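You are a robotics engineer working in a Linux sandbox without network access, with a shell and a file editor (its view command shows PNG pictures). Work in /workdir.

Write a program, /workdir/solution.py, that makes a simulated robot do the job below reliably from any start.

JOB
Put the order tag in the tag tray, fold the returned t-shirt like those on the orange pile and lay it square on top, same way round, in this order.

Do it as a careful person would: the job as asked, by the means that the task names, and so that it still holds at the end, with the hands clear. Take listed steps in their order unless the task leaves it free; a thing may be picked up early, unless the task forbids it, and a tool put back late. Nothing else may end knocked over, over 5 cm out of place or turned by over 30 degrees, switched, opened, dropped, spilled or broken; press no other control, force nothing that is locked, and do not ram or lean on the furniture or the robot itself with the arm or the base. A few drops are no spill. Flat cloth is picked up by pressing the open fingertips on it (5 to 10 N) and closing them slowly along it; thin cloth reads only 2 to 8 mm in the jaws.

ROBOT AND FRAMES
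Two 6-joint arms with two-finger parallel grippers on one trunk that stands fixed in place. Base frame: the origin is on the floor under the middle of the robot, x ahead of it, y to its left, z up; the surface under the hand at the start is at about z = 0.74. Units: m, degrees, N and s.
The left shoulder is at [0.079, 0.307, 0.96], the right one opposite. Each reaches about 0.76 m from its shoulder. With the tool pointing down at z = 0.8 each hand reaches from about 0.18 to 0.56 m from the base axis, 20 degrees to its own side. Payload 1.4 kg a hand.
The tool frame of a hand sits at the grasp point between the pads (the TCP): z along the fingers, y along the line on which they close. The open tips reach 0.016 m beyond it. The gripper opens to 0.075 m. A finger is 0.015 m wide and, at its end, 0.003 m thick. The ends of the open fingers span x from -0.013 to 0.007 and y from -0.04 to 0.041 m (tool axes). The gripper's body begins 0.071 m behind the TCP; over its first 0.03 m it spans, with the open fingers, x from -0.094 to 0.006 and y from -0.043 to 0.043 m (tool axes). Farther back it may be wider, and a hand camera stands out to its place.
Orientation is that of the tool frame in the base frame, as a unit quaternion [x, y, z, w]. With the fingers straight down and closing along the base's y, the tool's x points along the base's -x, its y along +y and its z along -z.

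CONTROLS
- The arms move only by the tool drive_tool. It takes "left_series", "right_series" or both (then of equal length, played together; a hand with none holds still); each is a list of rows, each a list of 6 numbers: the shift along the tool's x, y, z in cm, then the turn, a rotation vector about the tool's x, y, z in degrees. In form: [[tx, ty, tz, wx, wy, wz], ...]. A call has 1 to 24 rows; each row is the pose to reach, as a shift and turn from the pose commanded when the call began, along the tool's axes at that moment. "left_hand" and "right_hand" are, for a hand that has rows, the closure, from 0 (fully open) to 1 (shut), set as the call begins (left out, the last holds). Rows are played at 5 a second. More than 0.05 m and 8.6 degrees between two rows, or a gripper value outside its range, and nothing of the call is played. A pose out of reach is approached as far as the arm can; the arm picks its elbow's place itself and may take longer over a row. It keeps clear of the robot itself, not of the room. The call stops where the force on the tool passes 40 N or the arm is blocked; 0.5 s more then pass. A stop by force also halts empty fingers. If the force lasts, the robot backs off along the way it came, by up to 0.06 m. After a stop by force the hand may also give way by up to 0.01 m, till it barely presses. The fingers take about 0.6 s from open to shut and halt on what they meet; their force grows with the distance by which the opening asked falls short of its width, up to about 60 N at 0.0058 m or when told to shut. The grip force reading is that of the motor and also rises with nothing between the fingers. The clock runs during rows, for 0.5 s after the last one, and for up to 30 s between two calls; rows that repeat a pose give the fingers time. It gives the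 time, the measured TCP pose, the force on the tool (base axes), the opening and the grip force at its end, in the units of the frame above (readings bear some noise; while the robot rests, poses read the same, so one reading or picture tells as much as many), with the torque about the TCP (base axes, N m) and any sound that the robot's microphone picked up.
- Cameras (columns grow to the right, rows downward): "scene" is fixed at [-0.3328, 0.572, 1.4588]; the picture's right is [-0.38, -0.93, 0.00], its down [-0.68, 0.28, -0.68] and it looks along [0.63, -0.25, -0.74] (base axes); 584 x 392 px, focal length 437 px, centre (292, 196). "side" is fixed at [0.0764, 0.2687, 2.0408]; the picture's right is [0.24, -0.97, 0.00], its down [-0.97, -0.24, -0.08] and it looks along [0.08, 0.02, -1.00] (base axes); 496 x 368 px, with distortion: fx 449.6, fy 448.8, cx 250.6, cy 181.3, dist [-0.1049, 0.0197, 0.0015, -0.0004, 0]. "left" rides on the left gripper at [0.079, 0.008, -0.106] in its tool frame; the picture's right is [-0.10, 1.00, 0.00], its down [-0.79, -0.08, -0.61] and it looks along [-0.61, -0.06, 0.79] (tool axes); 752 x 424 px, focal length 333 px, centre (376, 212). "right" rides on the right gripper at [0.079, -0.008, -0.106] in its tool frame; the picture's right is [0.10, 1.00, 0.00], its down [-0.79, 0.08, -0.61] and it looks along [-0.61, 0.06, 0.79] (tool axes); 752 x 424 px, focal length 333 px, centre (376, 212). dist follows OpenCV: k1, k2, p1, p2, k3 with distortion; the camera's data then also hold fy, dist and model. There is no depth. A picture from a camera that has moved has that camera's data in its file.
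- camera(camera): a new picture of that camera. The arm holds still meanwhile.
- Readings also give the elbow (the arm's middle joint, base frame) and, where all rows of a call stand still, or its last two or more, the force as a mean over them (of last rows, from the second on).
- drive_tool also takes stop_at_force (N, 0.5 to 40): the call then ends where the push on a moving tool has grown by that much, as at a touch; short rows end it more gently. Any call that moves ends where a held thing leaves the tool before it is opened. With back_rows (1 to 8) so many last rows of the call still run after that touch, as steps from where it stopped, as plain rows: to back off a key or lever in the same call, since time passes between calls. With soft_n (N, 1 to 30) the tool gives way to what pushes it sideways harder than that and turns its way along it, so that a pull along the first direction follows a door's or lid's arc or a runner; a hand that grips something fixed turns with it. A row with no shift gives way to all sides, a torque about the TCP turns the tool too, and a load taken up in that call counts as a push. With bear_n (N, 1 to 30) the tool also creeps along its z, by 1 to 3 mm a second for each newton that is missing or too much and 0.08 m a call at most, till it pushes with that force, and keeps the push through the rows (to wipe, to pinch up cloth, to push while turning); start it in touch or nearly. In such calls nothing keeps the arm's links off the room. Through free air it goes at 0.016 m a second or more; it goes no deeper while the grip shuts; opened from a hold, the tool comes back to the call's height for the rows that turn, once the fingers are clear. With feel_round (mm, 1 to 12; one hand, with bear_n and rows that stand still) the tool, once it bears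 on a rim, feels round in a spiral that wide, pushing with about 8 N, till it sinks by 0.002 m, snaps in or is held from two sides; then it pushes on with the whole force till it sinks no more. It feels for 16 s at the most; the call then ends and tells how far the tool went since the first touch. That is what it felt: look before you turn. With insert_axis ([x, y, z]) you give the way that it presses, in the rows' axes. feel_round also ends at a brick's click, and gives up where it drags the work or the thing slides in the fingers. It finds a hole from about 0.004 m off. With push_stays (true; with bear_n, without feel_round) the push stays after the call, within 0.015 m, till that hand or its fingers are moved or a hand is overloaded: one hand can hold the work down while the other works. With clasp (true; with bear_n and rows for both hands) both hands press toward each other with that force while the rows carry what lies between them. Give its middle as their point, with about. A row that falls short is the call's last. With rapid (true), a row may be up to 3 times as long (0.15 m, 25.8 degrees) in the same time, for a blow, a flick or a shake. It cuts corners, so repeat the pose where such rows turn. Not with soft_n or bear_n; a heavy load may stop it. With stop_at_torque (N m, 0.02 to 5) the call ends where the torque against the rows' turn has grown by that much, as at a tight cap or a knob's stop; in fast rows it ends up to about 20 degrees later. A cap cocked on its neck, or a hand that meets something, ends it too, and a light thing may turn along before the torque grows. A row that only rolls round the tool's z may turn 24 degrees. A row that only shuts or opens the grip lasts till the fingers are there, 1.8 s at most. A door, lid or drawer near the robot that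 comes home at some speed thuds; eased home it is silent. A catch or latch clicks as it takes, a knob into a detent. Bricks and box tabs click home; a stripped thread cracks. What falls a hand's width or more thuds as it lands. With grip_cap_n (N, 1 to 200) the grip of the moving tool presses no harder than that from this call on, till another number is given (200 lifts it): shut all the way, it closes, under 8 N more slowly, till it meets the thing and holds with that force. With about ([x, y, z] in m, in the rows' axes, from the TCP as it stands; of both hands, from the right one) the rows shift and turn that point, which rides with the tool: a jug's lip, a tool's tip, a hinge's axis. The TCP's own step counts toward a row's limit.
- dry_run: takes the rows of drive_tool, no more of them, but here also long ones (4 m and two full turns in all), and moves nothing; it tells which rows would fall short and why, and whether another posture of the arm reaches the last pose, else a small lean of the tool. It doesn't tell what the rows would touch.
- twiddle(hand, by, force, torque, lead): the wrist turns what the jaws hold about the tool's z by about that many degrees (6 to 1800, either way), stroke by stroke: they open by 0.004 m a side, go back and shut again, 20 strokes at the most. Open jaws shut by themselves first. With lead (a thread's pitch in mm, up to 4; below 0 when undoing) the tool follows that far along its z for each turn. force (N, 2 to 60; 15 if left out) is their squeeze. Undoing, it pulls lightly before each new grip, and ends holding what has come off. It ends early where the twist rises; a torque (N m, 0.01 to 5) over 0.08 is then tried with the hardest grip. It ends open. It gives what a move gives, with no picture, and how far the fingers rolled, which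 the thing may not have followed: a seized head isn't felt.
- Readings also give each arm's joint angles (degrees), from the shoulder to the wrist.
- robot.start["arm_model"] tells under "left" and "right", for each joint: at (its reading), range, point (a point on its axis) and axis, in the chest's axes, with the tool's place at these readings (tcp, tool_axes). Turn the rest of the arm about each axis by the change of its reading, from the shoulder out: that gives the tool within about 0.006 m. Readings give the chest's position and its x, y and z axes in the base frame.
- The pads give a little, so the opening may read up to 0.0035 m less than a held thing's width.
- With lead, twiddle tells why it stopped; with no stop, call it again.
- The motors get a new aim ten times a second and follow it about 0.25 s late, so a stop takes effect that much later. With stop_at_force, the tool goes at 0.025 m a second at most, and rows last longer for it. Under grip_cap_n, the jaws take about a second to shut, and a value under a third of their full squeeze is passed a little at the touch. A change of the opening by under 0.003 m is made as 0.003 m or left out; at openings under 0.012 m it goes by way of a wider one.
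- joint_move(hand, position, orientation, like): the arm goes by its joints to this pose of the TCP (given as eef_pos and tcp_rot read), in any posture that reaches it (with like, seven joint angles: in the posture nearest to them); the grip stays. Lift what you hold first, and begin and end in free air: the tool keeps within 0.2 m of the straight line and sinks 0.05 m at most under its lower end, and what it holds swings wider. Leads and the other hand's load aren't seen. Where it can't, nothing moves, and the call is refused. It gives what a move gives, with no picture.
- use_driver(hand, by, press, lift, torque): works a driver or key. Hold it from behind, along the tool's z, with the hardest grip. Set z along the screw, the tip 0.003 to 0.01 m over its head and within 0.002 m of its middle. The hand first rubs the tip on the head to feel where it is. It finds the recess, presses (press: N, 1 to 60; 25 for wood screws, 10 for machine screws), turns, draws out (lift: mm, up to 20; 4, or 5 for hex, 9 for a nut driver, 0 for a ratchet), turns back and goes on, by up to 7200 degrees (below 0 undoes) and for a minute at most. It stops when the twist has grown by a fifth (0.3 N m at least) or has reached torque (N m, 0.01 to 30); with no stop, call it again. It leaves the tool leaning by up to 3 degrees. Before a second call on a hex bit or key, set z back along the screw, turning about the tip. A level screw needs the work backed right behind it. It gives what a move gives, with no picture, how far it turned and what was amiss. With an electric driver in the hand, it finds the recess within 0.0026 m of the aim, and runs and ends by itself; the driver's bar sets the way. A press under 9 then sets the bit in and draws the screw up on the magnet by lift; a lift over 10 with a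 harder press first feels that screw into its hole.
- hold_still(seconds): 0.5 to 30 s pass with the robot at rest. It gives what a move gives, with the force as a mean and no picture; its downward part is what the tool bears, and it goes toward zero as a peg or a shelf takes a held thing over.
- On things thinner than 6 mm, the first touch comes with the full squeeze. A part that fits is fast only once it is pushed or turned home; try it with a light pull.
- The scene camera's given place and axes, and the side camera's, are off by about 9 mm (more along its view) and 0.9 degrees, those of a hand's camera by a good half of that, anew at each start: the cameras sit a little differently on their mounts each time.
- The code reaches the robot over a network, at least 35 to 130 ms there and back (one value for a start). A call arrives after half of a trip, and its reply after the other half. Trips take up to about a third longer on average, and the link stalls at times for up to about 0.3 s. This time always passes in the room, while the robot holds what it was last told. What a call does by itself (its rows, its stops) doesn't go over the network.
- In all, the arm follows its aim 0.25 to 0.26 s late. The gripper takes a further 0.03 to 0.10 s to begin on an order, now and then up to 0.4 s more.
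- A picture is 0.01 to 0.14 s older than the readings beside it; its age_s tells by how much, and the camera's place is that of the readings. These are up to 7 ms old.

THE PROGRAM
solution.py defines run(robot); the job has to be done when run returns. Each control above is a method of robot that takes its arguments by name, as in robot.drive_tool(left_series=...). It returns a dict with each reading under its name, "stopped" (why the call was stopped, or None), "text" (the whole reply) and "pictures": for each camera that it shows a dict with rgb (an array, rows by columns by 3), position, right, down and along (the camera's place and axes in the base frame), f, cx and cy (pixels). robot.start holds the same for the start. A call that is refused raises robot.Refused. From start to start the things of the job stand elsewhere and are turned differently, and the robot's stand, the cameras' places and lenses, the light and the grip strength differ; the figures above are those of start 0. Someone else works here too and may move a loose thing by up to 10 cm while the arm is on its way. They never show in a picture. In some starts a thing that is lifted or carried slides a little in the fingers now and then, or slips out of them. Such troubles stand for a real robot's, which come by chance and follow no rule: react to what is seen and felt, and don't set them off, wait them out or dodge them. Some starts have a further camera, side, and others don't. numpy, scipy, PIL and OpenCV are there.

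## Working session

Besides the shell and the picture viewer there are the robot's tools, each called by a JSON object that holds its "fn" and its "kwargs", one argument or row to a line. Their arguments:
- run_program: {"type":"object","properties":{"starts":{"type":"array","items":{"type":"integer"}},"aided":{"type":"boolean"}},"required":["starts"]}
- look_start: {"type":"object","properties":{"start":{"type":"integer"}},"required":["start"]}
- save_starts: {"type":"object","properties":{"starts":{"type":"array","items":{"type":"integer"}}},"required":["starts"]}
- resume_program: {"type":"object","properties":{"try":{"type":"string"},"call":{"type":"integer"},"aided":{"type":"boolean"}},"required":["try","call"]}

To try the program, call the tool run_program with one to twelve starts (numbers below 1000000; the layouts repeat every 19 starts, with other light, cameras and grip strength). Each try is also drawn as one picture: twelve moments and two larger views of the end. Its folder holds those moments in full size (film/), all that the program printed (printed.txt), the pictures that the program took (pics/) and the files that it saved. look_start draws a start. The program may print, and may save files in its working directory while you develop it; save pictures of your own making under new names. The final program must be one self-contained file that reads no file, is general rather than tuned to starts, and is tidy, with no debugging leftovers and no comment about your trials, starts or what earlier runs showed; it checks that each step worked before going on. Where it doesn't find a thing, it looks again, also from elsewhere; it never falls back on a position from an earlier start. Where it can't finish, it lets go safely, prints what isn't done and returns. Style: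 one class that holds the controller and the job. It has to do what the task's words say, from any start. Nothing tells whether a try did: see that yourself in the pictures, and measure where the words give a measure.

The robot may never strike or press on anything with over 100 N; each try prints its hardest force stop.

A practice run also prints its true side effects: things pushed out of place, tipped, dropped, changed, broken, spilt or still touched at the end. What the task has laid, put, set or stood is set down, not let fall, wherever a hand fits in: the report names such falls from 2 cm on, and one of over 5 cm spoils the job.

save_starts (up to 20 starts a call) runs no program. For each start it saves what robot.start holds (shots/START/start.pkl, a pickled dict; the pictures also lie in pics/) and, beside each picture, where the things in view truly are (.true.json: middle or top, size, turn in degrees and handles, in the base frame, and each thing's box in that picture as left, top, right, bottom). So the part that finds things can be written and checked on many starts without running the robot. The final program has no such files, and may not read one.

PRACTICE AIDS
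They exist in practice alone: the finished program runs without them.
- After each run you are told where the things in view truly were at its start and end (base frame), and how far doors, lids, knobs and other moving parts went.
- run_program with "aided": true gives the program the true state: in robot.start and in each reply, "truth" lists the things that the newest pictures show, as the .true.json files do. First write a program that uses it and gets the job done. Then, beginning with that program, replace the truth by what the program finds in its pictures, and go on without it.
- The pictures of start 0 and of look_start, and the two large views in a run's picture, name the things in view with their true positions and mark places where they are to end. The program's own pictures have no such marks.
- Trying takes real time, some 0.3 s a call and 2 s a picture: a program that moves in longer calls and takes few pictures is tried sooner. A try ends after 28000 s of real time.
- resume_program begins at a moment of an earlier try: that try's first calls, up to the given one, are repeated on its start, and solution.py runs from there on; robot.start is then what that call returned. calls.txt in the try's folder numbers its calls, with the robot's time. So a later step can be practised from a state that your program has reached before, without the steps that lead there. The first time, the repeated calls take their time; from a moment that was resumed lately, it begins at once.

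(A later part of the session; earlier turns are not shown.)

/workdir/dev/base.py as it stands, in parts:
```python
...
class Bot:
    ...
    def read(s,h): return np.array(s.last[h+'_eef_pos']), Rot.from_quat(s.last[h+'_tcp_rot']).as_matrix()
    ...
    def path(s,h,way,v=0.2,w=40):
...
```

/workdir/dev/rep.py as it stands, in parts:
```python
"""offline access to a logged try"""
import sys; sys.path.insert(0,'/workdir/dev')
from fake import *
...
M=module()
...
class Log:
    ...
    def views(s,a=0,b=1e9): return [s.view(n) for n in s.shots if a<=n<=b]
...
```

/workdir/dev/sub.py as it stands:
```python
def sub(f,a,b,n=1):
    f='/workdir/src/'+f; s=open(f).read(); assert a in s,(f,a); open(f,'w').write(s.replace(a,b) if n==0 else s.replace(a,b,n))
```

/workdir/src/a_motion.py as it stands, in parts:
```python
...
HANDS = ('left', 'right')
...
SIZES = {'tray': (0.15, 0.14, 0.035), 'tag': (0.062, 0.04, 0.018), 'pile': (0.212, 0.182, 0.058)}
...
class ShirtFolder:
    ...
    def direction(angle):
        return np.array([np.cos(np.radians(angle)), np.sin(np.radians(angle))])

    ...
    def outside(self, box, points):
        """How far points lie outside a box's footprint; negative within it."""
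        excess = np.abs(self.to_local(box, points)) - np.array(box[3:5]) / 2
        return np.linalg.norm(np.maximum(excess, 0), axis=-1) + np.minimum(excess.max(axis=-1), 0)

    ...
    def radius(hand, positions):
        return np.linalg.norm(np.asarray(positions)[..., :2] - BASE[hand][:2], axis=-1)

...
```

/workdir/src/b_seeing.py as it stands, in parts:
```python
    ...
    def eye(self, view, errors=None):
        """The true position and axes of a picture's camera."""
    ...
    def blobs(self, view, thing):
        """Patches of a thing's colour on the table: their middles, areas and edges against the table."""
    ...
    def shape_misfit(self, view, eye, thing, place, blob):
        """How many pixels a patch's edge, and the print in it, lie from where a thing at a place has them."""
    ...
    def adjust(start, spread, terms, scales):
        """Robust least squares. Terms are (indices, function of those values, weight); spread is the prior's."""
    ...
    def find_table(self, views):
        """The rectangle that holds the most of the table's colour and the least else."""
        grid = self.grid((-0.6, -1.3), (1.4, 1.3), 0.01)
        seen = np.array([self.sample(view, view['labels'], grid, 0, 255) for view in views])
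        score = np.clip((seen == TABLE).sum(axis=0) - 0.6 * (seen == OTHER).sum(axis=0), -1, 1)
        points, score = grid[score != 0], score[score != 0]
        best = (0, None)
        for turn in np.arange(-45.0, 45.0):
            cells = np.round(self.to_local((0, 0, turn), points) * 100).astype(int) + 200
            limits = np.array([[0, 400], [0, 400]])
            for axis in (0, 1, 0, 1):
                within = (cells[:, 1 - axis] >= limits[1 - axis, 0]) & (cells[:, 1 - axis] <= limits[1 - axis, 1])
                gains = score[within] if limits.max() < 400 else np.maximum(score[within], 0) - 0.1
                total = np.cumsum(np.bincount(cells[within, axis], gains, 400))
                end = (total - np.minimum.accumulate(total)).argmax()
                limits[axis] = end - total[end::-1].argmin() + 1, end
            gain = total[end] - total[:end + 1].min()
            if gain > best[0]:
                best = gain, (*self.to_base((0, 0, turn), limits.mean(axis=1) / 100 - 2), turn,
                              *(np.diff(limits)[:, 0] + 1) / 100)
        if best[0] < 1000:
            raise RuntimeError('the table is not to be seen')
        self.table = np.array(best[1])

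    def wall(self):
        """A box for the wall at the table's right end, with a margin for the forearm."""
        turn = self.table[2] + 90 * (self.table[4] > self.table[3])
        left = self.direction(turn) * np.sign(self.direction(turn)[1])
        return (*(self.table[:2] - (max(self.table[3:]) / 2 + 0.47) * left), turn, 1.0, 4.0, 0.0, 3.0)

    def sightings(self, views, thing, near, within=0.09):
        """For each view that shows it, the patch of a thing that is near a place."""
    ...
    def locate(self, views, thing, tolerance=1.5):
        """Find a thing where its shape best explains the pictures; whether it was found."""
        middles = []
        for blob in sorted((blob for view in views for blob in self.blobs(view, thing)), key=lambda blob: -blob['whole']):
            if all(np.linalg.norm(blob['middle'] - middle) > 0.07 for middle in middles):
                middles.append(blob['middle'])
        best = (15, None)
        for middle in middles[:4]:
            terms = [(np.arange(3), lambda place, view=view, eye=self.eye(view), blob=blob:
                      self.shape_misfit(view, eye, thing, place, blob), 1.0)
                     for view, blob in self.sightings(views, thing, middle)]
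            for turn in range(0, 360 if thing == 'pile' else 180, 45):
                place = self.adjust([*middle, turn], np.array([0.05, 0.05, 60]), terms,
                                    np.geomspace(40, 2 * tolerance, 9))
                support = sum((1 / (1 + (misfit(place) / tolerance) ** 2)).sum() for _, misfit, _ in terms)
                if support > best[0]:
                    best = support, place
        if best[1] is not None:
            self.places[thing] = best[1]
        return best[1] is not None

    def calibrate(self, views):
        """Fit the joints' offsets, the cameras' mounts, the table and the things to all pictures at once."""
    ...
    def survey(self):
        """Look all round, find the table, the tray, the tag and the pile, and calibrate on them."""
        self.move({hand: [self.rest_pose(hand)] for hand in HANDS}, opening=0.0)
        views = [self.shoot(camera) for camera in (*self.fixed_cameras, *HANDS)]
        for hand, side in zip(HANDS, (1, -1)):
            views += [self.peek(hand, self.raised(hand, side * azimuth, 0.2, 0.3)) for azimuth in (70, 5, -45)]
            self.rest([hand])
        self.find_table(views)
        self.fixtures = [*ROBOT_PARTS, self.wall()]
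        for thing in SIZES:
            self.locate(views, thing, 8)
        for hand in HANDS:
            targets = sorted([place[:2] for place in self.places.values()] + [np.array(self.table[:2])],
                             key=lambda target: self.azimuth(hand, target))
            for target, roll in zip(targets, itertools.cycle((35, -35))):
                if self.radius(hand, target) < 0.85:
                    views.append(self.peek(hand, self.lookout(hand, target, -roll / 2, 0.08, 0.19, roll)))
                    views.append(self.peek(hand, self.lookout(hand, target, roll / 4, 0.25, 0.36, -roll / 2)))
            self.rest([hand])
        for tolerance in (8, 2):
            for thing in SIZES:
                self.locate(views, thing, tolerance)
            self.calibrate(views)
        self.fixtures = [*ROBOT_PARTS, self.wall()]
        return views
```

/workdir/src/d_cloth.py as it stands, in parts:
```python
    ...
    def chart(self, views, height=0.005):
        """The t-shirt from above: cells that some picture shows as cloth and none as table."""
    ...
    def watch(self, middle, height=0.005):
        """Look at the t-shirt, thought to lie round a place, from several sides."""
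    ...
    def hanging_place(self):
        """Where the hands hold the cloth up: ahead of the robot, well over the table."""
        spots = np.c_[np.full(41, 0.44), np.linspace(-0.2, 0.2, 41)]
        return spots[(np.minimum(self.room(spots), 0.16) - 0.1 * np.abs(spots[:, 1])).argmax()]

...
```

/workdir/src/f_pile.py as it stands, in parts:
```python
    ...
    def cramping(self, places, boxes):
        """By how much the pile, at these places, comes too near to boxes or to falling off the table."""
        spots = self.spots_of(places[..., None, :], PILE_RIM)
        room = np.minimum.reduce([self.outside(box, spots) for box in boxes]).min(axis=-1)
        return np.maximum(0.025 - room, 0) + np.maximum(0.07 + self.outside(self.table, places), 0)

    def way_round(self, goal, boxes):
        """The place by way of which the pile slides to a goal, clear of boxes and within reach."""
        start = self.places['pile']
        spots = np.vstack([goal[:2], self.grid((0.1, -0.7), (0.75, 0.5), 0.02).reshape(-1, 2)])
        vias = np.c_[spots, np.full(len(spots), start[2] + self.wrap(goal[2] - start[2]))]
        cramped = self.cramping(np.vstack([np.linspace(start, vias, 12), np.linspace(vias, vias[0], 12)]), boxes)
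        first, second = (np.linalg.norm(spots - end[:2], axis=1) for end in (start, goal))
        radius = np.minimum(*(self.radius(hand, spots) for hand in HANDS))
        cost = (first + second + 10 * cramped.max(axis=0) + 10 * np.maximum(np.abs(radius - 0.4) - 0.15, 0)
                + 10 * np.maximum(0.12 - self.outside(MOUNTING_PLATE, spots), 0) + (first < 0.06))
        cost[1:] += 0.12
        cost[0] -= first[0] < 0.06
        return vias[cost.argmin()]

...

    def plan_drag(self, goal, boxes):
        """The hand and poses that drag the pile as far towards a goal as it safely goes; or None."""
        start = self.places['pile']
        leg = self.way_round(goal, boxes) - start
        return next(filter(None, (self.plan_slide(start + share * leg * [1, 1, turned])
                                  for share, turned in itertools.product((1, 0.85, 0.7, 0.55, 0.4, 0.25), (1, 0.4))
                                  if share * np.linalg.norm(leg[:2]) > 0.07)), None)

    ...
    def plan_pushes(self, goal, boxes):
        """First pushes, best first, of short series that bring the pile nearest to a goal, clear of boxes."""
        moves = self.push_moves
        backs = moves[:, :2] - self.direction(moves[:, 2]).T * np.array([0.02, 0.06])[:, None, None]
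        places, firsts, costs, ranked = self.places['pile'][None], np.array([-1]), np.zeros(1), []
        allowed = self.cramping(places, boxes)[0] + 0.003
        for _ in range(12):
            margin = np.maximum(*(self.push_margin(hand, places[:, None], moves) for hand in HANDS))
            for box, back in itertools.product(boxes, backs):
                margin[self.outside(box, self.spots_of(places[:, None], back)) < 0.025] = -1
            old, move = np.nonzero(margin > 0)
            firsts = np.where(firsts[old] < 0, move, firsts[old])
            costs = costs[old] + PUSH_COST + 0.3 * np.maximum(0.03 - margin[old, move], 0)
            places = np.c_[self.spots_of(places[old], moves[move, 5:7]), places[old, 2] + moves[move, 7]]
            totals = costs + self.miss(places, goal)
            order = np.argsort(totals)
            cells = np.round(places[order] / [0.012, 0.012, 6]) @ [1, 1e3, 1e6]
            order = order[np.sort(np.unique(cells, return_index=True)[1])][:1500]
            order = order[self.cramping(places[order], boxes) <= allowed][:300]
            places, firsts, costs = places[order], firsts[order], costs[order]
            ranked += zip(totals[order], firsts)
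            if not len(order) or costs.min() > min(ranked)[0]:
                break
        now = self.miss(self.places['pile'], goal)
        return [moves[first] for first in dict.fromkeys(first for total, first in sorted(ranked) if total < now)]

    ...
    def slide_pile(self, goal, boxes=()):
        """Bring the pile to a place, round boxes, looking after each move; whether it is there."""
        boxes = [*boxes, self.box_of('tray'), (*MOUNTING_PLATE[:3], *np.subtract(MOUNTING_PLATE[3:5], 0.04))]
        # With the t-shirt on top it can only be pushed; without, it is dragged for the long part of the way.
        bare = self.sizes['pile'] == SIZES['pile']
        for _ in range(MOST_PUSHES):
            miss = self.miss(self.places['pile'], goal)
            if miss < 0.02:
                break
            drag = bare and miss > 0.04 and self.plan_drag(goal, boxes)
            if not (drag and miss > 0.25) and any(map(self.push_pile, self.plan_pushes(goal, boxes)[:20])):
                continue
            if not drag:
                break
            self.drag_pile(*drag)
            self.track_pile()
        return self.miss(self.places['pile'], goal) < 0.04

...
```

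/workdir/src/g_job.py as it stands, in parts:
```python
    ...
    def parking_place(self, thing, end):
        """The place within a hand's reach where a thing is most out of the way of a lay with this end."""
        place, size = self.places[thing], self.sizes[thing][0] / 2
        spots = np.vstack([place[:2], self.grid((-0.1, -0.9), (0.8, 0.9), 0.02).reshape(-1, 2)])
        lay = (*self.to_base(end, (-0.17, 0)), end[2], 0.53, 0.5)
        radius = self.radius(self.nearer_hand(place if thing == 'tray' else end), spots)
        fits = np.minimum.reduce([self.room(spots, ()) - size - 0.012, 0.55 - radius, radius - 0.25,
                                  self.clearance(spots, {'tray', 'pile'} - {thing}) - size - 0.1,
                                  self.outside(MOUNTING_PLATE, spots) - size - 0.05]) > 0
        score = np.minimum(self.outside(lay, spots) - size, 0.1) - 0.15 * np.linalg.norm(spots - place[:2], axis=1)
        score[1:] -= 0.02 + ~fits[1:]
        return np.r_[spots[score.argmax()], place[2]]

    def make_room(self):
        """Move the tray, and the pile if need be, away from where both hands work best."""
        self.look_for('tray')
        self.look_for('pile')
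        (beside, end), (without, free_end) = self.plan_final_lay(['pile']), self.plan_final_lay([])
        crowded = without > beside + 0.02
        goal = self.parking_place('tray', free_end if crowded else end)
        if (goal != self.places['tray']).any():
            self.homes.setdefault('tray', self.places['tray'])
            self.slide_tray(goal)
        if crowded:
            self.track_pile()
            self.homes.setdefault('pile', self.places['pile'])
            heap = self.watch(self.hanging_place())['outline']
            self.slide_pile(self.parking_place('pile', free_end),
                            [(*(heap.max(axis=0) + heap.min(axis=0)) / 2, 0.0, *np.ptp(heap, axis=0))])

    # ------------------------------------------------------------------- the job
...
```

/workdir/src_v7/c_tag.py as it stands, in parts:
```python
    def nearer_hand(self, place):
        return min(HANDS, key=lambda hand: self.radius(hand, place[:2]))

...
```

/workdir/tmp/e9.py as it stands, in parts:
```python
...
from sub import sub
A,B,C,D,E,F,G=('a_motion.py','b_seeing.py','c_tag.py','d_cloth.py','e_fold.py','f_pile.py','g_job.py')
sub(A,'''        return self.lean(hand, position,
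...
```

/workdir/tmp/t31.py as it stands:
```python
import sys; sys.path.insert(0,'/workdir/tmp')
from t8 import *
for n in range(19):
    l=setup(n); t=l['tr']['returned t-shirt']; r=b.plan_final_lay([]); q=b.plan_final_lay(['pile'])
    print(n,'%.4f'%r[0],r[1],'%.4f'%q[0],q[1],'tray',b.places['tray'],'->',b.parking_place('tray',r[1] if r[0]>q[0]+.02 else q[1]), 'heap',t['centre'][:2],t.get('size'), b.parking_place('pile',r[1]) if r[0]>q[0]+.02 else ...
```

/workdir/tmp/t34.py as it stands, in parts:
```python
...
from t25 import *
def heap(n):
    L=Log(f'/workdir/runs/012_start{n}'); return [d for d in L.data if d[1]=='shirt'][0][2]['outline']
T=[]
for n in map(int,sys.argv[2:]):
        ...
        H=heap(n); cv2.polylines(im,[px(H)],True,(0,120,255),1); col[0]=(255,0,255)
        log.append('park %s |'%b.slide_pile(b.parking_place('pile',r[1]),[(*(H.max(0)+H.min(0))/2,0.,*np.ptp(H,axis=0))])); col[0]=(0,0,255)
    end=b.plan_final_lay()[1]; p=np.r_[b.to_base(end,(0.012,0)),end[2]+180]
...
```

View /workdir/tmp/m.png

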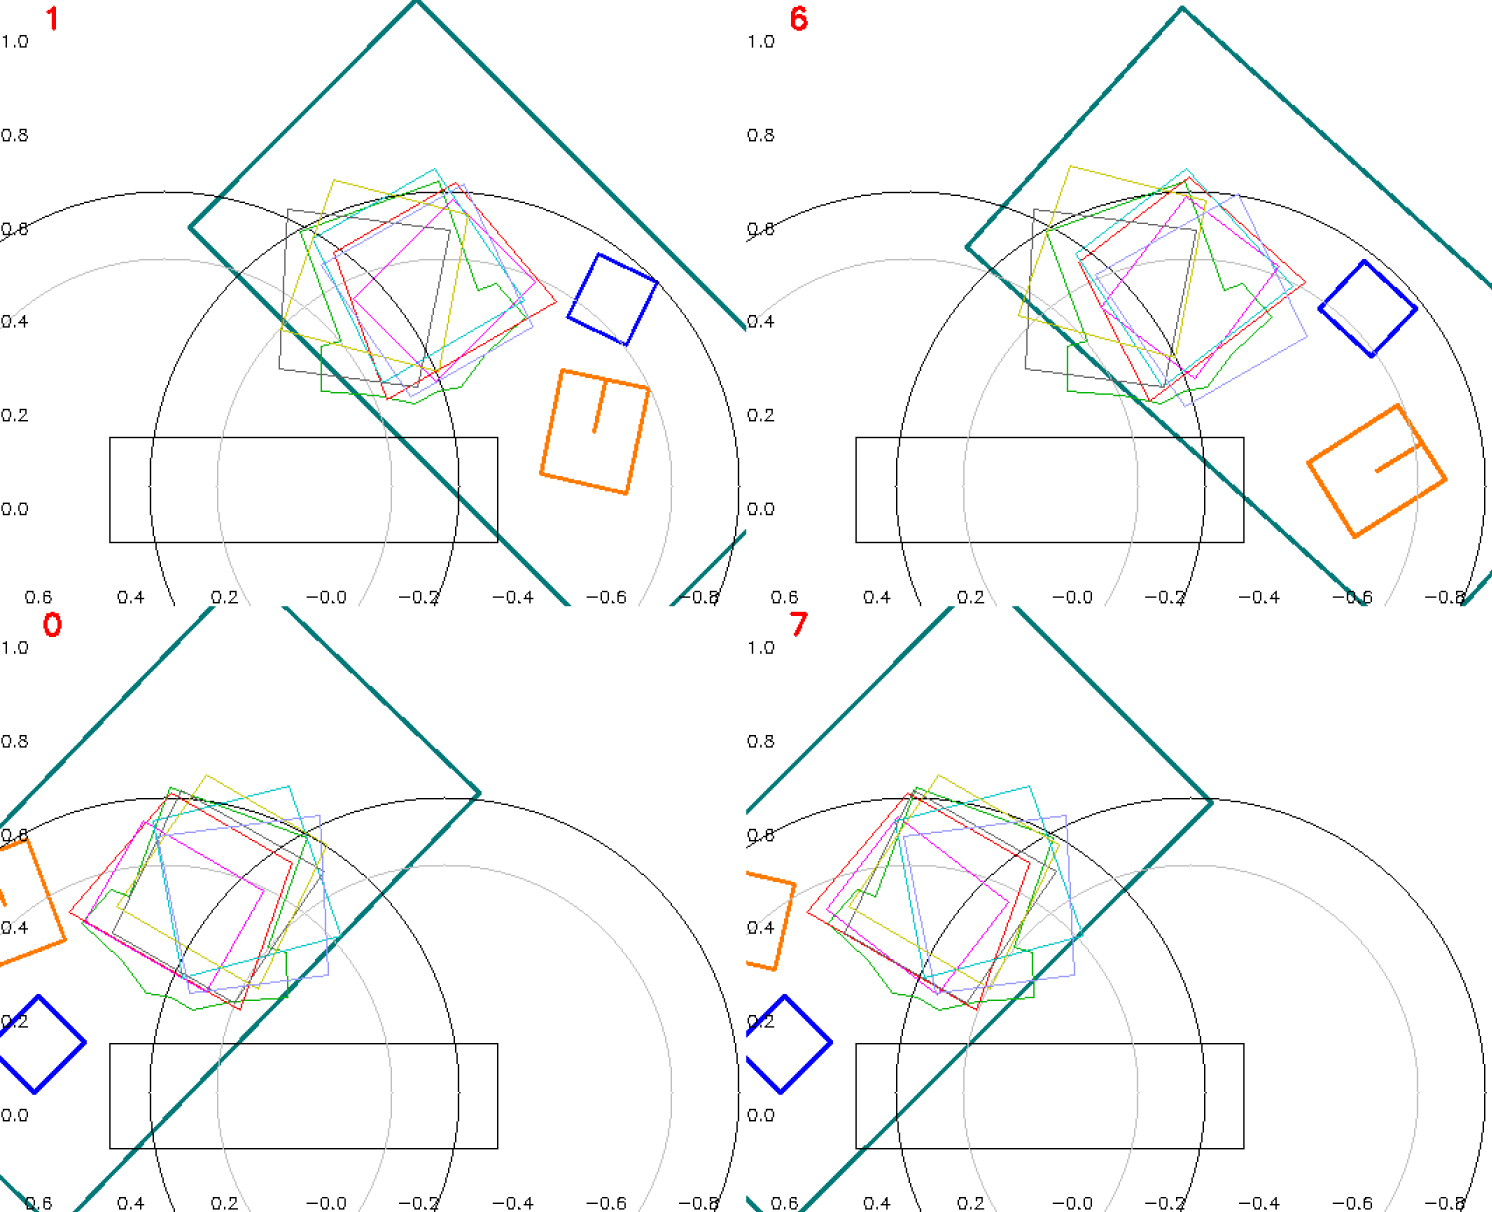

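```bash
cd /workdir && python - <<'EOF'
s=open('tmp/t34.py').read()
s=s.replace("""L=Log(f'/workdir/runs/012_start{n}'); return [d for d in L.data if d[1]=='shirt'][0][2]['outline']""",
"""L=Log(f'/workdir/runs/012_start{n}',0); L.b.places={k:v for k,v in L.b.places.items()}; return L.b.chart(L.views(0,L.states[0][0]))['outline']""")
open('tmp/t34.py','w').write(s)
EOF
cd dev; export OMP_NUM_THREADS=1; python ../tmp/t34.py m 0 7 1 6 3 9 18 13 15
```

```text
0 r4 r8 Dl35/18 l4 l8 l8 park True | Dl40/4 front True 0.000 carry [20, 26] | l8 l8 l8 x l8 l8 l8 l4 home True 0.003 15
7 l8 r8 l8 r4 r8 Dl50/16 l8 park True | Dl43/12 front True 0.000 carry [20, 26] | l8 l8 l8 l8 l8 l8 l8 home True 0.003 18
1 Dr20/0 r8 r8 r8 r2 front True 0.001 carry [27, 20] | r8 r8 r8 r5 r8 r8 home True 0.010 5
6 Dr30/0 r8 r8 r8 r4 front True 0.002 carry [26, 20] | l8 r8 r8 r8 r8 r8 r4 r8 home True 0.001 6
3 Dr26/14 Dr15/0 r8 r8 r4 r8 front True 0.001 carry [16, 27] | l8 l8 l8 r8 r8 r8 r8 r8 r8 home True 0.001 8
9 Dr16/0 Dr7/0 r8 r8 r8 r2 front True 0.007 carry [20, 14] | l8 l8 l8 r8 r8 r8 home True 0.019 6
18 Dr24/14 Dr11/0 r8 r8 r8 r4 front True 0.005 carry [19, 20] | l8 l8 l8 l8 r8 r8 r8 r8 home True 0.001 6
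13 Dr31/14 Dr11/0 r8 r4 r8 front True 0.005 carry [28, 13] | l8 l8 l8 r8 r8 r8 r8 r8 home True 0.005 6
15 Dr47/0 r8 r8 front True 0.002 carry [18, 20] | l8 l8 l8 l8 r8 r8 r8 x r8 r8 home True 0.004 6
```

View /workdir/tmp/m.png

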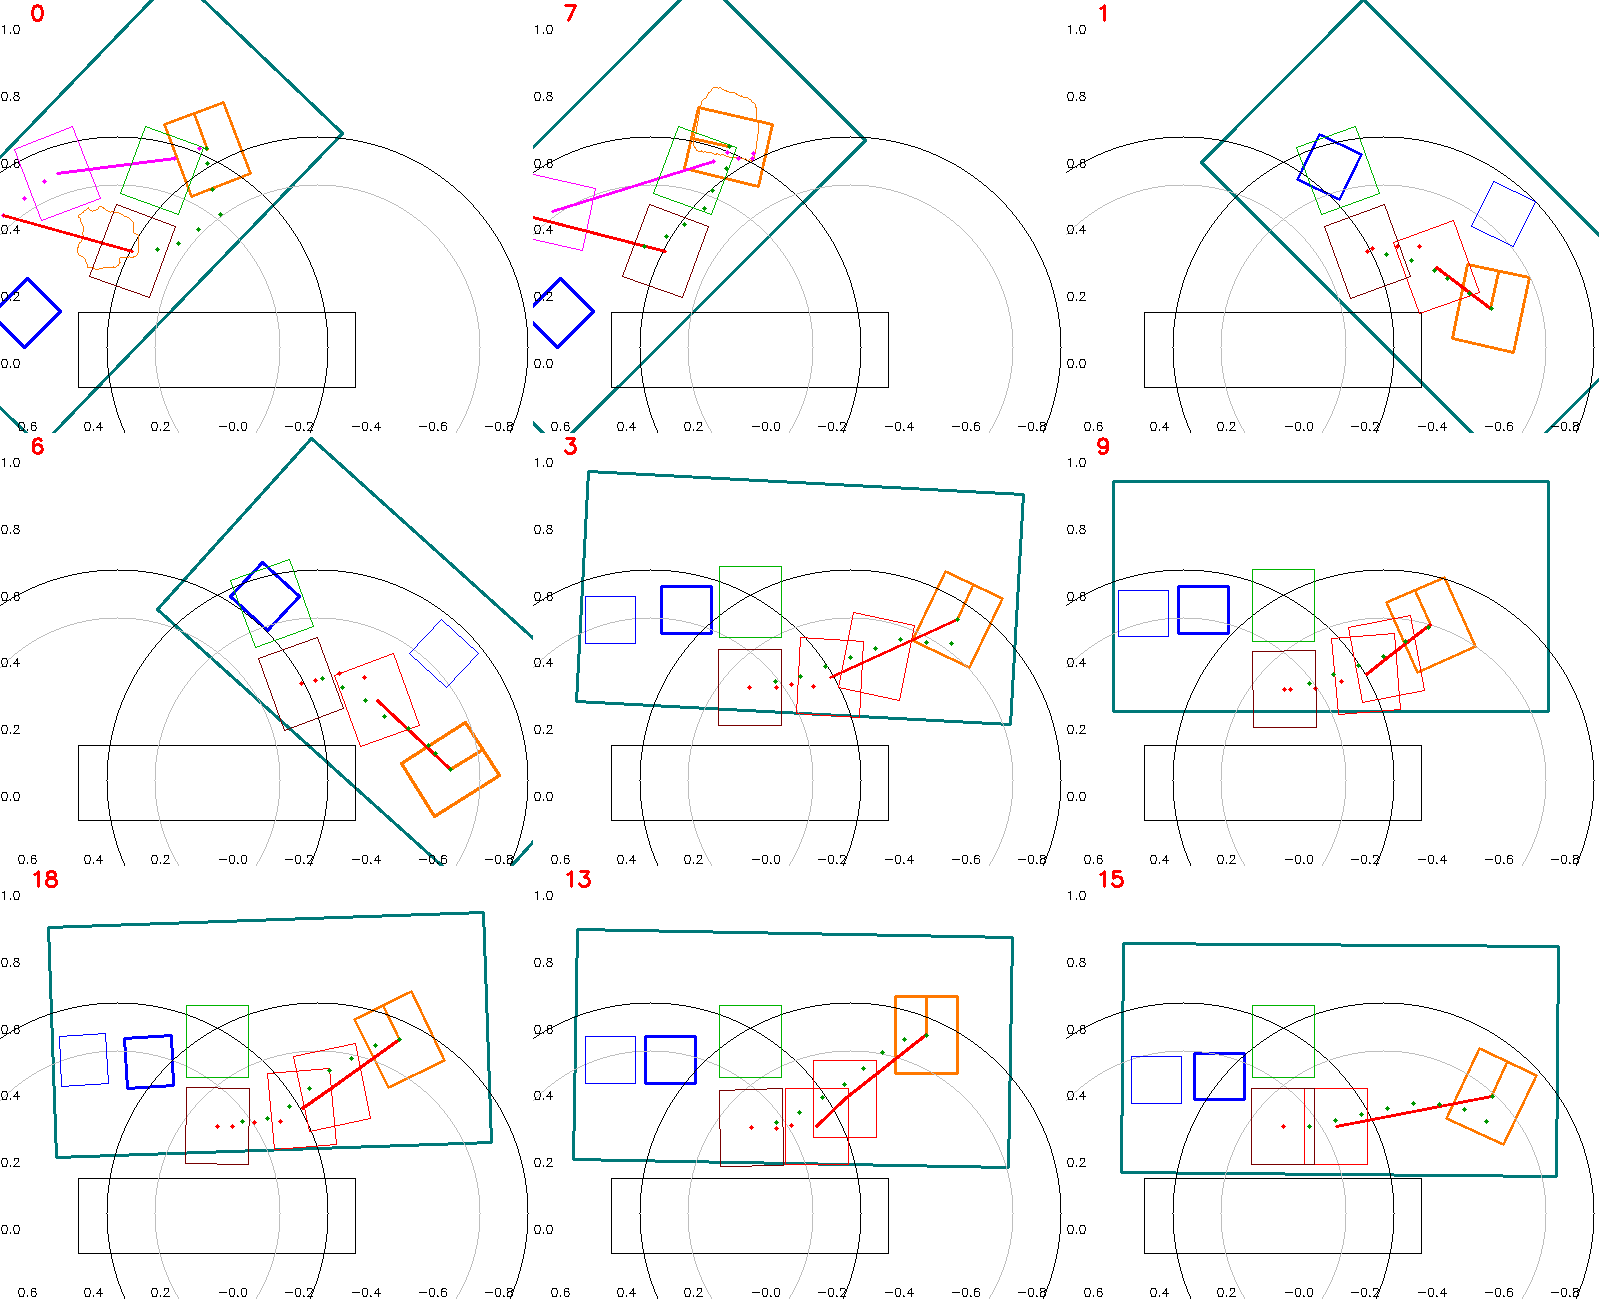

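```bash
cd /workdir && cat > tmp/e10.py <<'EOF'
import sys; sys.path.insert(0,'/workdir/dev')
from sub import sub
A,B,C,D,E,F,G=('a_motion.py','b_seeing.py','c_tag.py','d_cloth.py','e_fold.py','f_pile.py','g_job.py')
sub(F,"    def plan_drag(self, goal, boxes):","    def plan_drag(self, goal, boxes, shortest):")
sub(F,"> 0.07)), None)","> shortest)), None)")
sub(F,'''            drag = bare and miss > 0.04 and self.plan_drag(goal, boxes)
            if not (drag and miss > 0.25) and any(map(self.push_pile, self.plan_pushes(goal, boxes)[:20])):
                continue
            if not drag:
''','''            drag = bare and miss > 0.25 and self.plan_drag(goal, boxes, 0.15)
            if not drag and any(map(self.push_pile, self.plan_pushes(goal, boxes)[:20])):
                continue
            drag = drag or bare and self.plan_drag(goal, boxes, 0.04)
            if not drag:
''')
EOF
python tmp/e10.py && ./mk.sh src/x11.py; python - <<'EOF'
s=open('/workdir/tmp/t34.py').read()
s=s.replace("def heap(n):\n","def heap(n):\n    return np.array(LY[n]['tr']['returned t-shirt']['centre'][:2])+0.105*b.direction(np.arange(0,360,10)).T\n")
open('/workdir/tmp/t34.py','w').write(s)
EOF
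cat > tmp/t35.py <<'EOF'
import sys; sys.path.insert(0,'/workdir/dev')
from rep import *
for r in ('012_start7','013_start7','012_start0','012_start1','012_start6'):
    L=Log('/workdir/runs/'+r); V=L.views(0,L.states[0][0]); b=L.b; print(r,len(V),L.states[0][2]['places'])
    b.find_table(V[:9]); b.fixtures=[*M.ROBOT_PARTS,b.wall()]
    for t in M.SIZES: b.locate(V[:9],t,8)
    print('  first',b.places,b.table)
    for tol in (8,2):
        for t in M.SIZES: b.locate(V,t,tol)
        b.calibrate(V)
    print('  then',b.places,b.table,b.wall())
EOF
cd dev; export OMP_NUM_THREADS=1; python ../tmp/t34.py m 0 7 3 9 18 13 > ../tmp/o1.txt 2>&1 & python ../tmp/t35.py; wait; cat ../tmp/o1.txt
```

```text
012_start7 22 {'tray': array([  0.167,   0.593, 135.799]), 'tag': array([ 0.062,  0.475, -1.725]), 'pile': array([ 0.434,  0.266, 71.002])}
  first {'tray': array([  0.167,   0.593, 135.886]), 'tag': array([ 0.062,  0.474, -0.203]), 'pile': array([ 0.435,  0.254, 71.419])} [  0.514   0.359 -44.      1.39    0.76 ]
  then {'tray': array([  0.155,   0.579, 134.288]), 'tag': array([0.051, 0.482, 5.307]), 'pile': array([ 0.652,  0.051, 72.468])} [  0.467   0.339 -45.73    1.307   0.697] (np.float64(1.251148899453919), np.float64(-0.4655547843275732), np.float64(-45.730302838036536), 1.0, 4.0, 0.0, 3.0)
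013_start7 24 {'tray': array([  0.156,   0.58 , 134.183]), 'tag': array([0.051, 0.482, 5.168]), 'pile': array([ 0.654,  0.055, 75.674])}
  first {'tray': array([  0.167,   0.593, 135.874]), 'tag': array([ 0.062,  0.474, -0.203]), 'pile': array([ 0.436,  0.253, 70.636])} [  0.514   0.359 -44.      1.39    0.76 ]
  then {'tray': array([  0.156,   0.58 , 134.192]), 'tag': array([0.051, 0.482, 5.38 ]), 'pile': array([ 0.654,  0.055, 75.321])} [  0.467   0.339 -45.738   1.308   0.697] (np.float64(1.2516393467788454), np.float64(-0.4658855386501233), np.float64(-45.738304089579906), 1.0, 4.0, 0.0, 3.0)
012_start0 22 {'tray': array([  0.17 ,   0.571, 135.851]), 'tag': array([ 0.004,  0.511, 90.57 ]), 'pile': array([ 0.652,  0.025, 16.455])}
  first {'tray': array([  0.171,   0.571, 135.927]), 'tag': array([ 0.004,  0.511, 90.386]), 'pile': array([ 0.647,  0.03 , 12.359])} [ 0.48   0.338 44.     0.69   1.31 ]
  then {'tray': array([  0.161,   0.578, 134.521]), 'tag': array([ 0.004,  0.519, 90.016]), 'pile': array([ 0.643,  0.023, 19.487])} [ 0.471  0.338 44.42   0.696  1.312] (np.float64(1.2593242839731342), np.float64(-0.4655993771913747), np.float64(134.41986011573795), 1.0, 4.0, 0.0, 3.0)
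012_start1 26 {'tray': array([  0.613,  -0.124, -24.375]), 'tag': array([  0.46 ,  -0.049, -21.083]), 'pile': array([  0.177,  -0.623, 161.995])}
  first {'tray': array([  0.597,  -0.142, 151.857]), 'tag': array([  0.448,  -0.064, 155.971]), 'pile': array([  0.166,  -0.606, 342.586])} [  0.403  -0.46  -45.      0.67    1.29 ]
  then {'tray': array([  0.613,  -0.124, -24.377]), 'tag': array([  0.459,  -0.049, -20.973]), 'pile': array([  0.186,  -0.626, -13.284])} [  0.421  -0.475 -43.277   0.707   1.32 ] (np.float64(-0.35406656251370094), np.float64(-1.298187801666663), np.float64(46.722652897069025), 1.0, 4.0, 0.0, 3.0)
012_start6 22 {'tray': array([ 0.623, -0.14 , 46.051]), 'tag': array([ 0.363, -0.198, 48.735]), 'pile': array([ 0.068, -0.718, 32.139])}
  first {'tray': array([ 0.598, -0.157, 43.69 ]), 'tag': array([ 0.351, -0.21 , 46.017]), 'pile': array([  0.064,  -0.69 , 297.617])} [  0.387  -0.545 -43.      0.66    1.32 ]
  then {'tray': array([ 0.623, -0.139, 46.176]), 'tag': array([ 0.363, -0.198, 48.605]), 'pile': array([  0.088,  -0.699, 301.603])} [  0.408  -0.557 -44.823   0.704   1.331] (np.float64(-0.3921084905778166), np.float64(-1.3622429882969855), np.float64(45.17658865638532), 1.0, 4.0, 0.0, 3.0)
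0 r8 Dl38/22 l8 l8 l4 park True | Dl40/4 front True 0.000 carry [20, 26] | l8 l8 l8 x l8 l8 l8 l4 home True 0.003 9
7 l2 r8 r4 l2 l4 l4 l8 l8 l8 park False | front False 0.554 carry None | l2 l4 l8 home False 0.405 25
3 Dr26/14 Dr15/0 r8 r8 r4 r8 front True 0.001 carry [16, 27] | l8 l8 l8 r8 r8 r8 r8 r8 r8 home True 0.001 6
9 Dr16/0 r8 r8 r8 r8 r2 front True 0.006 carry [27, 13] | l8 l8 l8 l8 r8 r8 r2 home True 0.002 5
18 Dr24/14 r8 r8 r8 r8 r8 front True 0.006 carry [4, 24] | l8 l8 l8 r8 r8 r8 r8 r8 home True 0.004 7
13 Dr31/14 r4 r8 r4 r8 r8 front True 0.002 carry [16, 20] | l8 l8 l8 l8 r8 r8 r8 r8 home True 0.003 8
```

```bash
cd /workdir && cat > tmp/e11.py <<'EOF'
import sys; sys.path.insert(0,'/workdir/dev')
from sub import sub
A,B,C,D,E,F,G=('a_motion.py','b_seeing.py','c_tag.py','d_cloth.py','e_fold.py','f_pile.py','g_job.py')
sub(F,'''        """By how much the pile, at these places, comes too near to boxes or to falling off the table."""''',
'''        """By how much the pile, at these places, comes too near to boxes, to the table's edge or to the end of reach."""''')
sub(F,'''        return np.maximum(0.025 - room, 0) + np.maximum(0.07 + self.outside(self.table, places), 0)
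''','''        radius = np.minimum(*(self.radius(hand, places) for hand in HANDS))
        return np.maximum([0.025 - room, 0.07 + self.outside(self.table, places), 0.3 * (radius - 0.61)], 0).sum(axis=0)
''')
sub(F,"10 * np.maximum(np.abs(radius - 0.4) - 0.15, 0)","10 * np.maximum(np.abs(radius - 0.42) - 0.17, 0)")
sub(F,"allowed = self.cramping(places, boxes)[0] + 0.003","allowed = self.cramping(np.vstack([places, goal]), boxes).max() + 0.003")
sub(G,'''            heap = self.watch(self.hanging_place())['outline']
            self.slide_pile(self.parking_place('pile', free_end),
                            [(*(heap.max(axis=0) + heap.min(axis=0)) / 2, 0.0, *np.ptp(heap, axis=0))])
''','''            heap = self.watch(self.hanging_place())
            self.slide_pile(self.parking_place('pile', free_end), [(*heap['middle'], 0.0, *2 * heap['points'].std(axis=0))])
''')
EOF
python tmp/e11.py && ./mk.sh src/x11.py; sed -i 's/\*np.ptp(H,axis=0)/*np.ptp(H,axis=0)*.5/' tmp/t34.py
cat > tmp/t35.py <<'EOF'
import sys; sys.path.insert(0,'/workdir/dev')
from rep import *
def cands(b,views,thing,tolerance):
    middles=[]; out=[]
    for blob in sorted((blob for view in views for blob in b.blobs(view, thing)), key=lambda blob: -blob['whole']):
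        if all(np.linalg.norm(blob['middle'] - middle) > 0.07 for middle in middles): middles.append(blob['middle'])
    for middle in middles[:4]:
        S=b.sightings(views, thing, middle)
        terms = [(np.arange(3), lambda place, view=view, eye=b.eye(view), blob=blob: b.shape_misfit(view, eye, thing, place, blob), 1.0) for view, blob in S]
        best=(0,)
        for turn in range(0,360,45):
            place = b.adjust([*middle, turn], np.array([0.05, 0.05, 60]), terms, np.geomspace(40, 2 * tolerance, 9))
            w=np.concatenate([1/(1+(m(place)/tolerance)**2) for _,m,_ in terms])
            if w.sum()>best[0]: best=(round(w.sum()),round(float(w.mean()),2),np.round(place,2).tolist(),sum(bl['sun'] is not None for _,bl in S),len(S))
        out.append(best)
    return out
for r in sys.argv[1:]:
    L=Log('/workdir/runs/'+r); V=L.views(0,L.states[0][0]); b=L.b; k=len(b.fixed_cameras)+8; print(r)
    b.find_table(V[:k]); b.fixtures=[*M.ROBOT_PARTS,b.wall()]
    for t in ('tray','tag'): b.locate(V[:k],t,8)
    print('  raw',cands(b,V[:k],'pile',8)); b.calibrate(V[:k]); print('  cal',cands(b,V[:k],'pile',4),flush=True)
EOF
cd dev; export OMP_NUM_THREADS=1; python ../tmp/t34.py m 0 7 3 9 18 13 > ../tmp/o1.txt 2>&1 & python ../tmp/t35.py 012_start7 012_start0 012_start1 012_start6 034_start2{1,2,3,4,7,8,9} 034_start3{0,1,2,4,7}; wait; cat ../tmp/o1.txt
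```

```text
012_start7
  raw [(144, 0.53, [0.43, 0.26, 76.19], 0, 6), (125, 0.66, [0.69, 0.06, 83.68], 0, 4), (27, 0.58, [0.49, 0.19, 129.44], 0, 1)]
  cal [(95, 0.35, [0.41, 0.26, 252.95], 0, 6), (140, 0.74, [0.66, 0.06, 78.89], 0, 4), (20, 0.43, [0.44, 0.21, -46.71], 0, 1)]
012_start0
  raw [(172, 0.53, [0.38, 0.34, 215.95], 0, 7), (235, 0.6, [0.64, 0.03, 16.06], 3, 6)]
  cal [(120, 0.37, [0.35, 0.33, 33.22], 0, 7), (290, 0.74, [0.65, 0.02, 20.47], 3, 6), (50, 1.0, [0.13, 1.05, 42.24], 0, 1)]
012_start1
  raw [(139, 0.58, [0.26, -0.38, 164.74], 0, 5), (176, 0.66, [0.17, -0.61, -17.18], 2, 4)]
  cal [(95, 0.4, [0.28, -0.39, -2.85], 0, 5), (171, 0.77, [0.19, -0.62, 347.2], 2, 3), (12, 0.27, [0.23, -0.61, 315.09], 0, 1)]
012_start6
  raw [(134, 0.48, [0.25, -0.4, 156.94], 0, 6), (185, 0.72, [0.06, -0.69, 297.62], 1, 5), (140, 0.5, [0.24, -0.41, -1.79], 0, 6), (185, 0.72, [0.06, -0.69, 297.62], 1, 5)]
  cal [(102, 0.37, [0.26, -0.4, -1.95], 0, 6), (155, 0.72, [0.09, -0.7, 302.0], 1, 4), (68, 0.75, [0.09, -0.7, 125.35], 0, 2)]
034_start21
  raw [(147, 0.51, [0.38, -0.1, -26.37], 0, 6), (303, 0.86, [0.54, -0.4, 20.13], 3, 5)]
  cal [(99, 0.35, [0.38, -0.12, 314.52], 0, 6), (240, 0.68, [0.52, -0.39, 18.78], 3, 5)]
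034_start22
  raw [(145, 0.53, [0.52, -0.25, 99.25], 0, 6), (228, 0.76, [0.54, -0.64, -22.01], 3, 4), (172, 0.82, [0.53, -0.63, -26.34], 2, 3), (37, 0.98, [0.53, -0.67, 327.71], 0, 1)]
  cal [(113, 0.41, [0.51, -0.26, 277.0], 0, 6), (255, 0.76, [0.52, -0.63, 335.21], 3, 5), (101, 0.85, [0.52, -0.63, 337.55], 1, 2)]
034_start23
  raw [(107, 0.46, [0.52, -0.11, 90.8], 0, 5), (124, 0.46, [0.5, -0.09, 138.91], 0, 6), (209, 0.69, [0.57, -0.48, 343.71], 3, 4), (209, 0.69, [0.57, -0.48, 342.39], 3, 4)]
  cal [(105, 0.39, [0.51, -0.15, 82.85], 0, 6), (216, 0.71, [0.53, -0.5, 339.98], 3, 4)]
034_start24
  raw [(151, 0.46, [0.46, -0.2, 14.18], 0, 7), (257, 0.66, [0.49, -0.53, 346.85], 4, 5), (66, 0.81, [0.52, -0.6, 193.88], 0, 2)]
  cal [(114, 0.35, [0.45, -0.2, 222.71], 0, 7), (286, 0.68, [0.48, -0.54, 343.88], 4, 6)]
034_start27
  raw [(138, 0.49, [0.46, 0.05, 208.73], 0, 6), (223, 0.64, [0.44, -0.29, 333.85], 3, 5), (101, 0.59, [0.44, -0.27, -7.34], 1, 3)]
  cal [(98, 0.35, [0.47, 0.07, 45.3], 0, 6), (264, 0.68, [0.45, -0.29, 330.82], 3, 6), (87, 0.67, [0.45, -0.28, -26.35], 1, 2)]
034_start28
  raw [(130, 0.55, [0.57, -0.13, 226.8], 0, 5), (243, 0.71, [0.51, -0.44, 22.33], 4, 4), (224, 0.72, [0.51, -0.44, 21.94], 3, 4), (28, 1.0, [0.81, 0.55, -1.75], 0, 1)]
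  cal [(83, 0.35, [0.59, -0.15, 177.94], 0, 5), (273, 0.7, [0.52, -0.45, 22.27], 4, 5), (273, 0.7, [0.52, -0.45, 22.26], 4, 5)]
034_start29
  raw [(137, 0.49, [0.5, 0.05, 157.48], 0, 6), (177, 0.58, [0.55, -0.33, 23.53], 2, 5)]
  cal [(104, 0.37, [0.52, 0.05, 228.79], 0, 6), (225, 0.73, [0.54, -0.33, 24.74], 2, 5)]
034_start30
  raw [(114, 0.5, [0.45, -0.22, -27.44], 0, 5), (128, 0.6, [0.51, -0.61, 323.01], 2, 3), (126, 0.57, [0.53, -0.64, -22.54], 2, 3), (168, 0.56, [0.53, -0.64, -22.73], 3, 4)]
  cal [(87, 0.38, [0.44, -0.22, 42.19], 0, 5), (221, 0.73, [0.49, -0.63, -30.06], 3, 4), (26, 0.99, [0.84, 0.47, -1.65], 0, 1)]
034_start31
  raw [(136, 0.49, [0.48, -0.05, 23.66], 0, 6), (198, 0.64, [0.54, -0.45, 329.84], 3, 4)]
  cal [(87, 0.31, [0.49, -0.07, -6.47], 0, 6), (203, 0.66, [0.55, -0.46, -29.9], 3, 4)]
034_start32
  raw [(141, 0.52, [0.41, -0.16, 189.59], 0, 6), (210, 0.69, [0.57, -0.49, 1.82], 3, 4)]
  cal [(101, 0.37, [0.41, -0.14, 48.77], 0, 6), (231, 0.76, [0.59, -0.52, 357.79], 3, 4)]
034_start34
  raw [(154, 0.54, [0.44, -0.18, 274.74], 0, 6), (217, 0.72, [0.41, -0.63, -27.24], 3, 4), (79, 0.54, [0.45, -0.16, -2.62], 0, 3)]
  cal [(95, 0.33, [0.43, -0.16, 100.6], 0, 6), (240, 0.72, [0.4, -0.62, -23.98], 3, 5), (49, 0.99, [0.75, 0.57, 451.58], 0, 1)]
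034_start37
  raw [(131, 0.47, [0.43, -0.21, 127.74], 0, 6), (234, 0.87, [0.58, -0.55, 29.14], 2, 4)]
  cal [(101, 0.36, [0.46, -0.22, 41.5], 0, 6), (194, 0.72, [0.56, -0.57, 23.96], 2, 4)]
0 r4 r8 Dl33/18 l2 l8 l8 l8 l4 l8 park True | Dl40/4 front True 0.000 carry [20, 26] | l8 l8 l8 x l8 l8 l8 l4 home True 0.003 13
7 l8 r8 Dl32/22 Dl36/16 park True | Dl43/10 front True 0.000 carry [20, 26] | l8 l8 l8 l8 l8 l8 l8 home True 0.003 10
3 Dr26/14 Dr15/0 r8 r8 r8 front True 0.019 carry [20, 9] | l8 l8 l8 r8 r8 r8 r8 r8 r8 r2 home True 0.001 7
9 Dr16/0 r8 r8 r4 r8 r8 front True 0.002 carry [20, 20] | l8 l8 l8 l8 r8 r4 r8 home True 0.005 5
18 Dr24/14 r8 r8 r8 r8 r8 front True 0.006 carry [4, 24] | l8 l8 l8 r8 r8 r8 r8 r8 home True 0.004 7
13 Dr31/14 r4 r8 r4 r8 r8 front True 0.002 carry [16, 20] | l8 l8 l8 l8 r8 r8 r8 r8 home True 0.003 7
```

```bash
cd /workdir && cat > tmp/e12.py <<'EOF'
import sys; sys.path.insert(0,'/workdir/dev')
from sub import sub
A,B,C,D,E,F,G=('a_motion.py','b_seeing.py','c_tag.py','d_cloth.py','e_fold.py','f_pile.py','g_job.py')
sub(B,"        best = (15, None)\n","        best = (0, None)\n")
sub(B,'''                support = sum((1 / (1 + (misfit(place) / tolerance) ** 2)).sum() for _, misfit, _ in terms)
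                if support > best[0]:
                    best = support, place
''','''                support = np.concatenate([1 / (1 + (misfit(place) / tolerance) ** 2) for _, misfit, _ in terms])
                if support.sum() > 15 and support.sum() * support.mean() > best[0]:
                    best = support.sum() * support.mean(), place
''')
sub(B,'''        for thing in SIZES:
            self.locate(views, thing, 8)
        for hand in HANDS:
''','''        for thing in ('tray', 'tag'):
            self.locate(views, thing, 8)
        self.calibrate(views)
        self.locate(views, 'pile', 4)
        for hand in HANDS:
''')
sub(B,"        for tolerance in (8, 2):\n","        for tolerance in (5, 2):\n")
sub(G,'''        radius = self.radius(self.nearer_hand(place if thing == 'tray' else end), spots)
''','''        radius = np.minimum.reduce([self.radius(hand, spots) for hand in (HANDS if thing == 'pile' else [self.nearer_hand(place)])])
''')
sub(G,"- 0.15 * np.linalg.norm(spots - place[:2], axis=1)","- 0.15 * np.linalg.norm(spots - home[:2], axis=1)")
sub(G,'''        place, size = self.places[thing], self.sizes[thing][0] / 2
''','''        place, home, size = self.places[thing], self.homes.get(thing, self.places[thing]), self.sizes[thing][0] / 2
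''')
EOF
python tmp/e12.py && ./mk.sh src/x11.py; cat > tmp/t36.py <<'EOF'
import sys; sys.path.insert(0,'/workdir/dev')
from rep import *
for r in sys.argv[1:]:
    L=Log('/workdir/runs/'+r); V=L.views(0,L.states[0][0]); b=L.b; k=len(b.fixed_cameras)+8
    b.find_table(V[:k]); b.fixtures=[*M.ROBOT_PARTS,b.wall()]
    for t in ('tray','tag'): b.locate(V[:k],t,8)
    b.calibrate(V[:k]); b.locate(V[:k],'pile',4)
    for tol in (5,2):
        for t in M.SIZES: b.locate(V,t,tol)
        b.calibrate(V)
    o=L.states[0][2]; print(r,{t:np.round(b.places[t]-o['places'][t],3) for t in b.places},b.table-o['table'],flush=True)
EOF
cd dev; export OMP_NUM_THREADS=1; python ../tmp/t31.py | cut -c1-190 | sed -n '1,2p;7,9p' & python ../tmp/t36.py 013_start7 012_start0 034_start2{1,3,7} 034_start30; wait
```

```text
013_start7 {'tray': array([-0.   , -0.   ,  0.005]), 'tag': array([-0.   , -0.   ,  0.215]), 'pile': array([-0.   , -0.   , -0.414])} [-0.     0.     0.041  0.     0.   ]
0 -0.0027 [  0.66   0.14 -20.  ] -0.0917 [  0.63   0.15 -20.  ] tray [  0.163   0.573 -45.   ] -> [  0.163   0.573 -45.   ] heap [0.397, 0.339] None [ 0.46  0.64 21.  ]
1 -0.0090 [ 0.66 -0.14 20.  ] -0.0090 [ 0.66 -0.14 20.  ] tray [  0.6    -0.139 154.   ] -> [  0.46  -0.66 154.  ] heap [0.317, -0.415] None 
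6 -0.0168 [ 0.66 -0.14 20.  ] -0.0168 [ 0.66 -0.14 20.  ] tray [ 0.611 -0.144 47.   ] -> [ 0.44 -0.68 47.  ] heap [0.305, -0.424] None 
7 -0.0054 [  0.66   0.14 -20.  ] -0.1045 [  0.63   0.15 -20.  ] tray [  0.163   0.573 -45.   ] -> [  0.163   0.573 -45.   ] heap [0.438, 0.234] None [ 0.44  0.68 77.  ]
8 0.0063 [0.65 0.   0.  ] 0.0045 [ 0.64  0.04 -5.  ] tray [   0.456    0.311 -175.   ] -> [   0.5     0.48 -175.  ] heap [0.469, 0.04] None 
012_start0 {'tray': array([-0.009,  0.007, -1.328]), 'tag': array([-0.   ,  0.008, -0.551]), 'pile': array([-0.009, -0.002,  3.03 ])} [ 0.001 -0.004 -0.578  0.042 -0.004]
034_start21 {'tray': array([-0.   ,  0.   , -0.025]), 'tag': array([-0.   ,  0.   , -0.306]), 'pile': array([ 0.   ,  0.   , -0.011])} [-0.     0.     0.021 -0.    -0.   ]
034_start23 {'tray': array([ 0.   , -0.   , -0.048]), 'tag': array([ 0.   , -0.   , -0.032]), 'pile': array([ 0.001, -0.   , -0.076])} [ 0.    -0.     0.004  0.     0.001]
034_start27 {'tray': array([0.   , 0.   , 0.103]), 'tag': array([ 0.   ,  0.   , -0.172]), 'pile': array([  0.   ,   0.   , 359.947])} [ 0.     0.     0.013 -0.     0.   ]
034_start30 {'tray': array([0.   , 0.   , 0.161]), 'tag': array([0.   , 0.   , 0.169]), 'pile': array([ 0.01 , -0.008,  2.308])} [ 0.    -0.     0.014  0.     0.001]
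```

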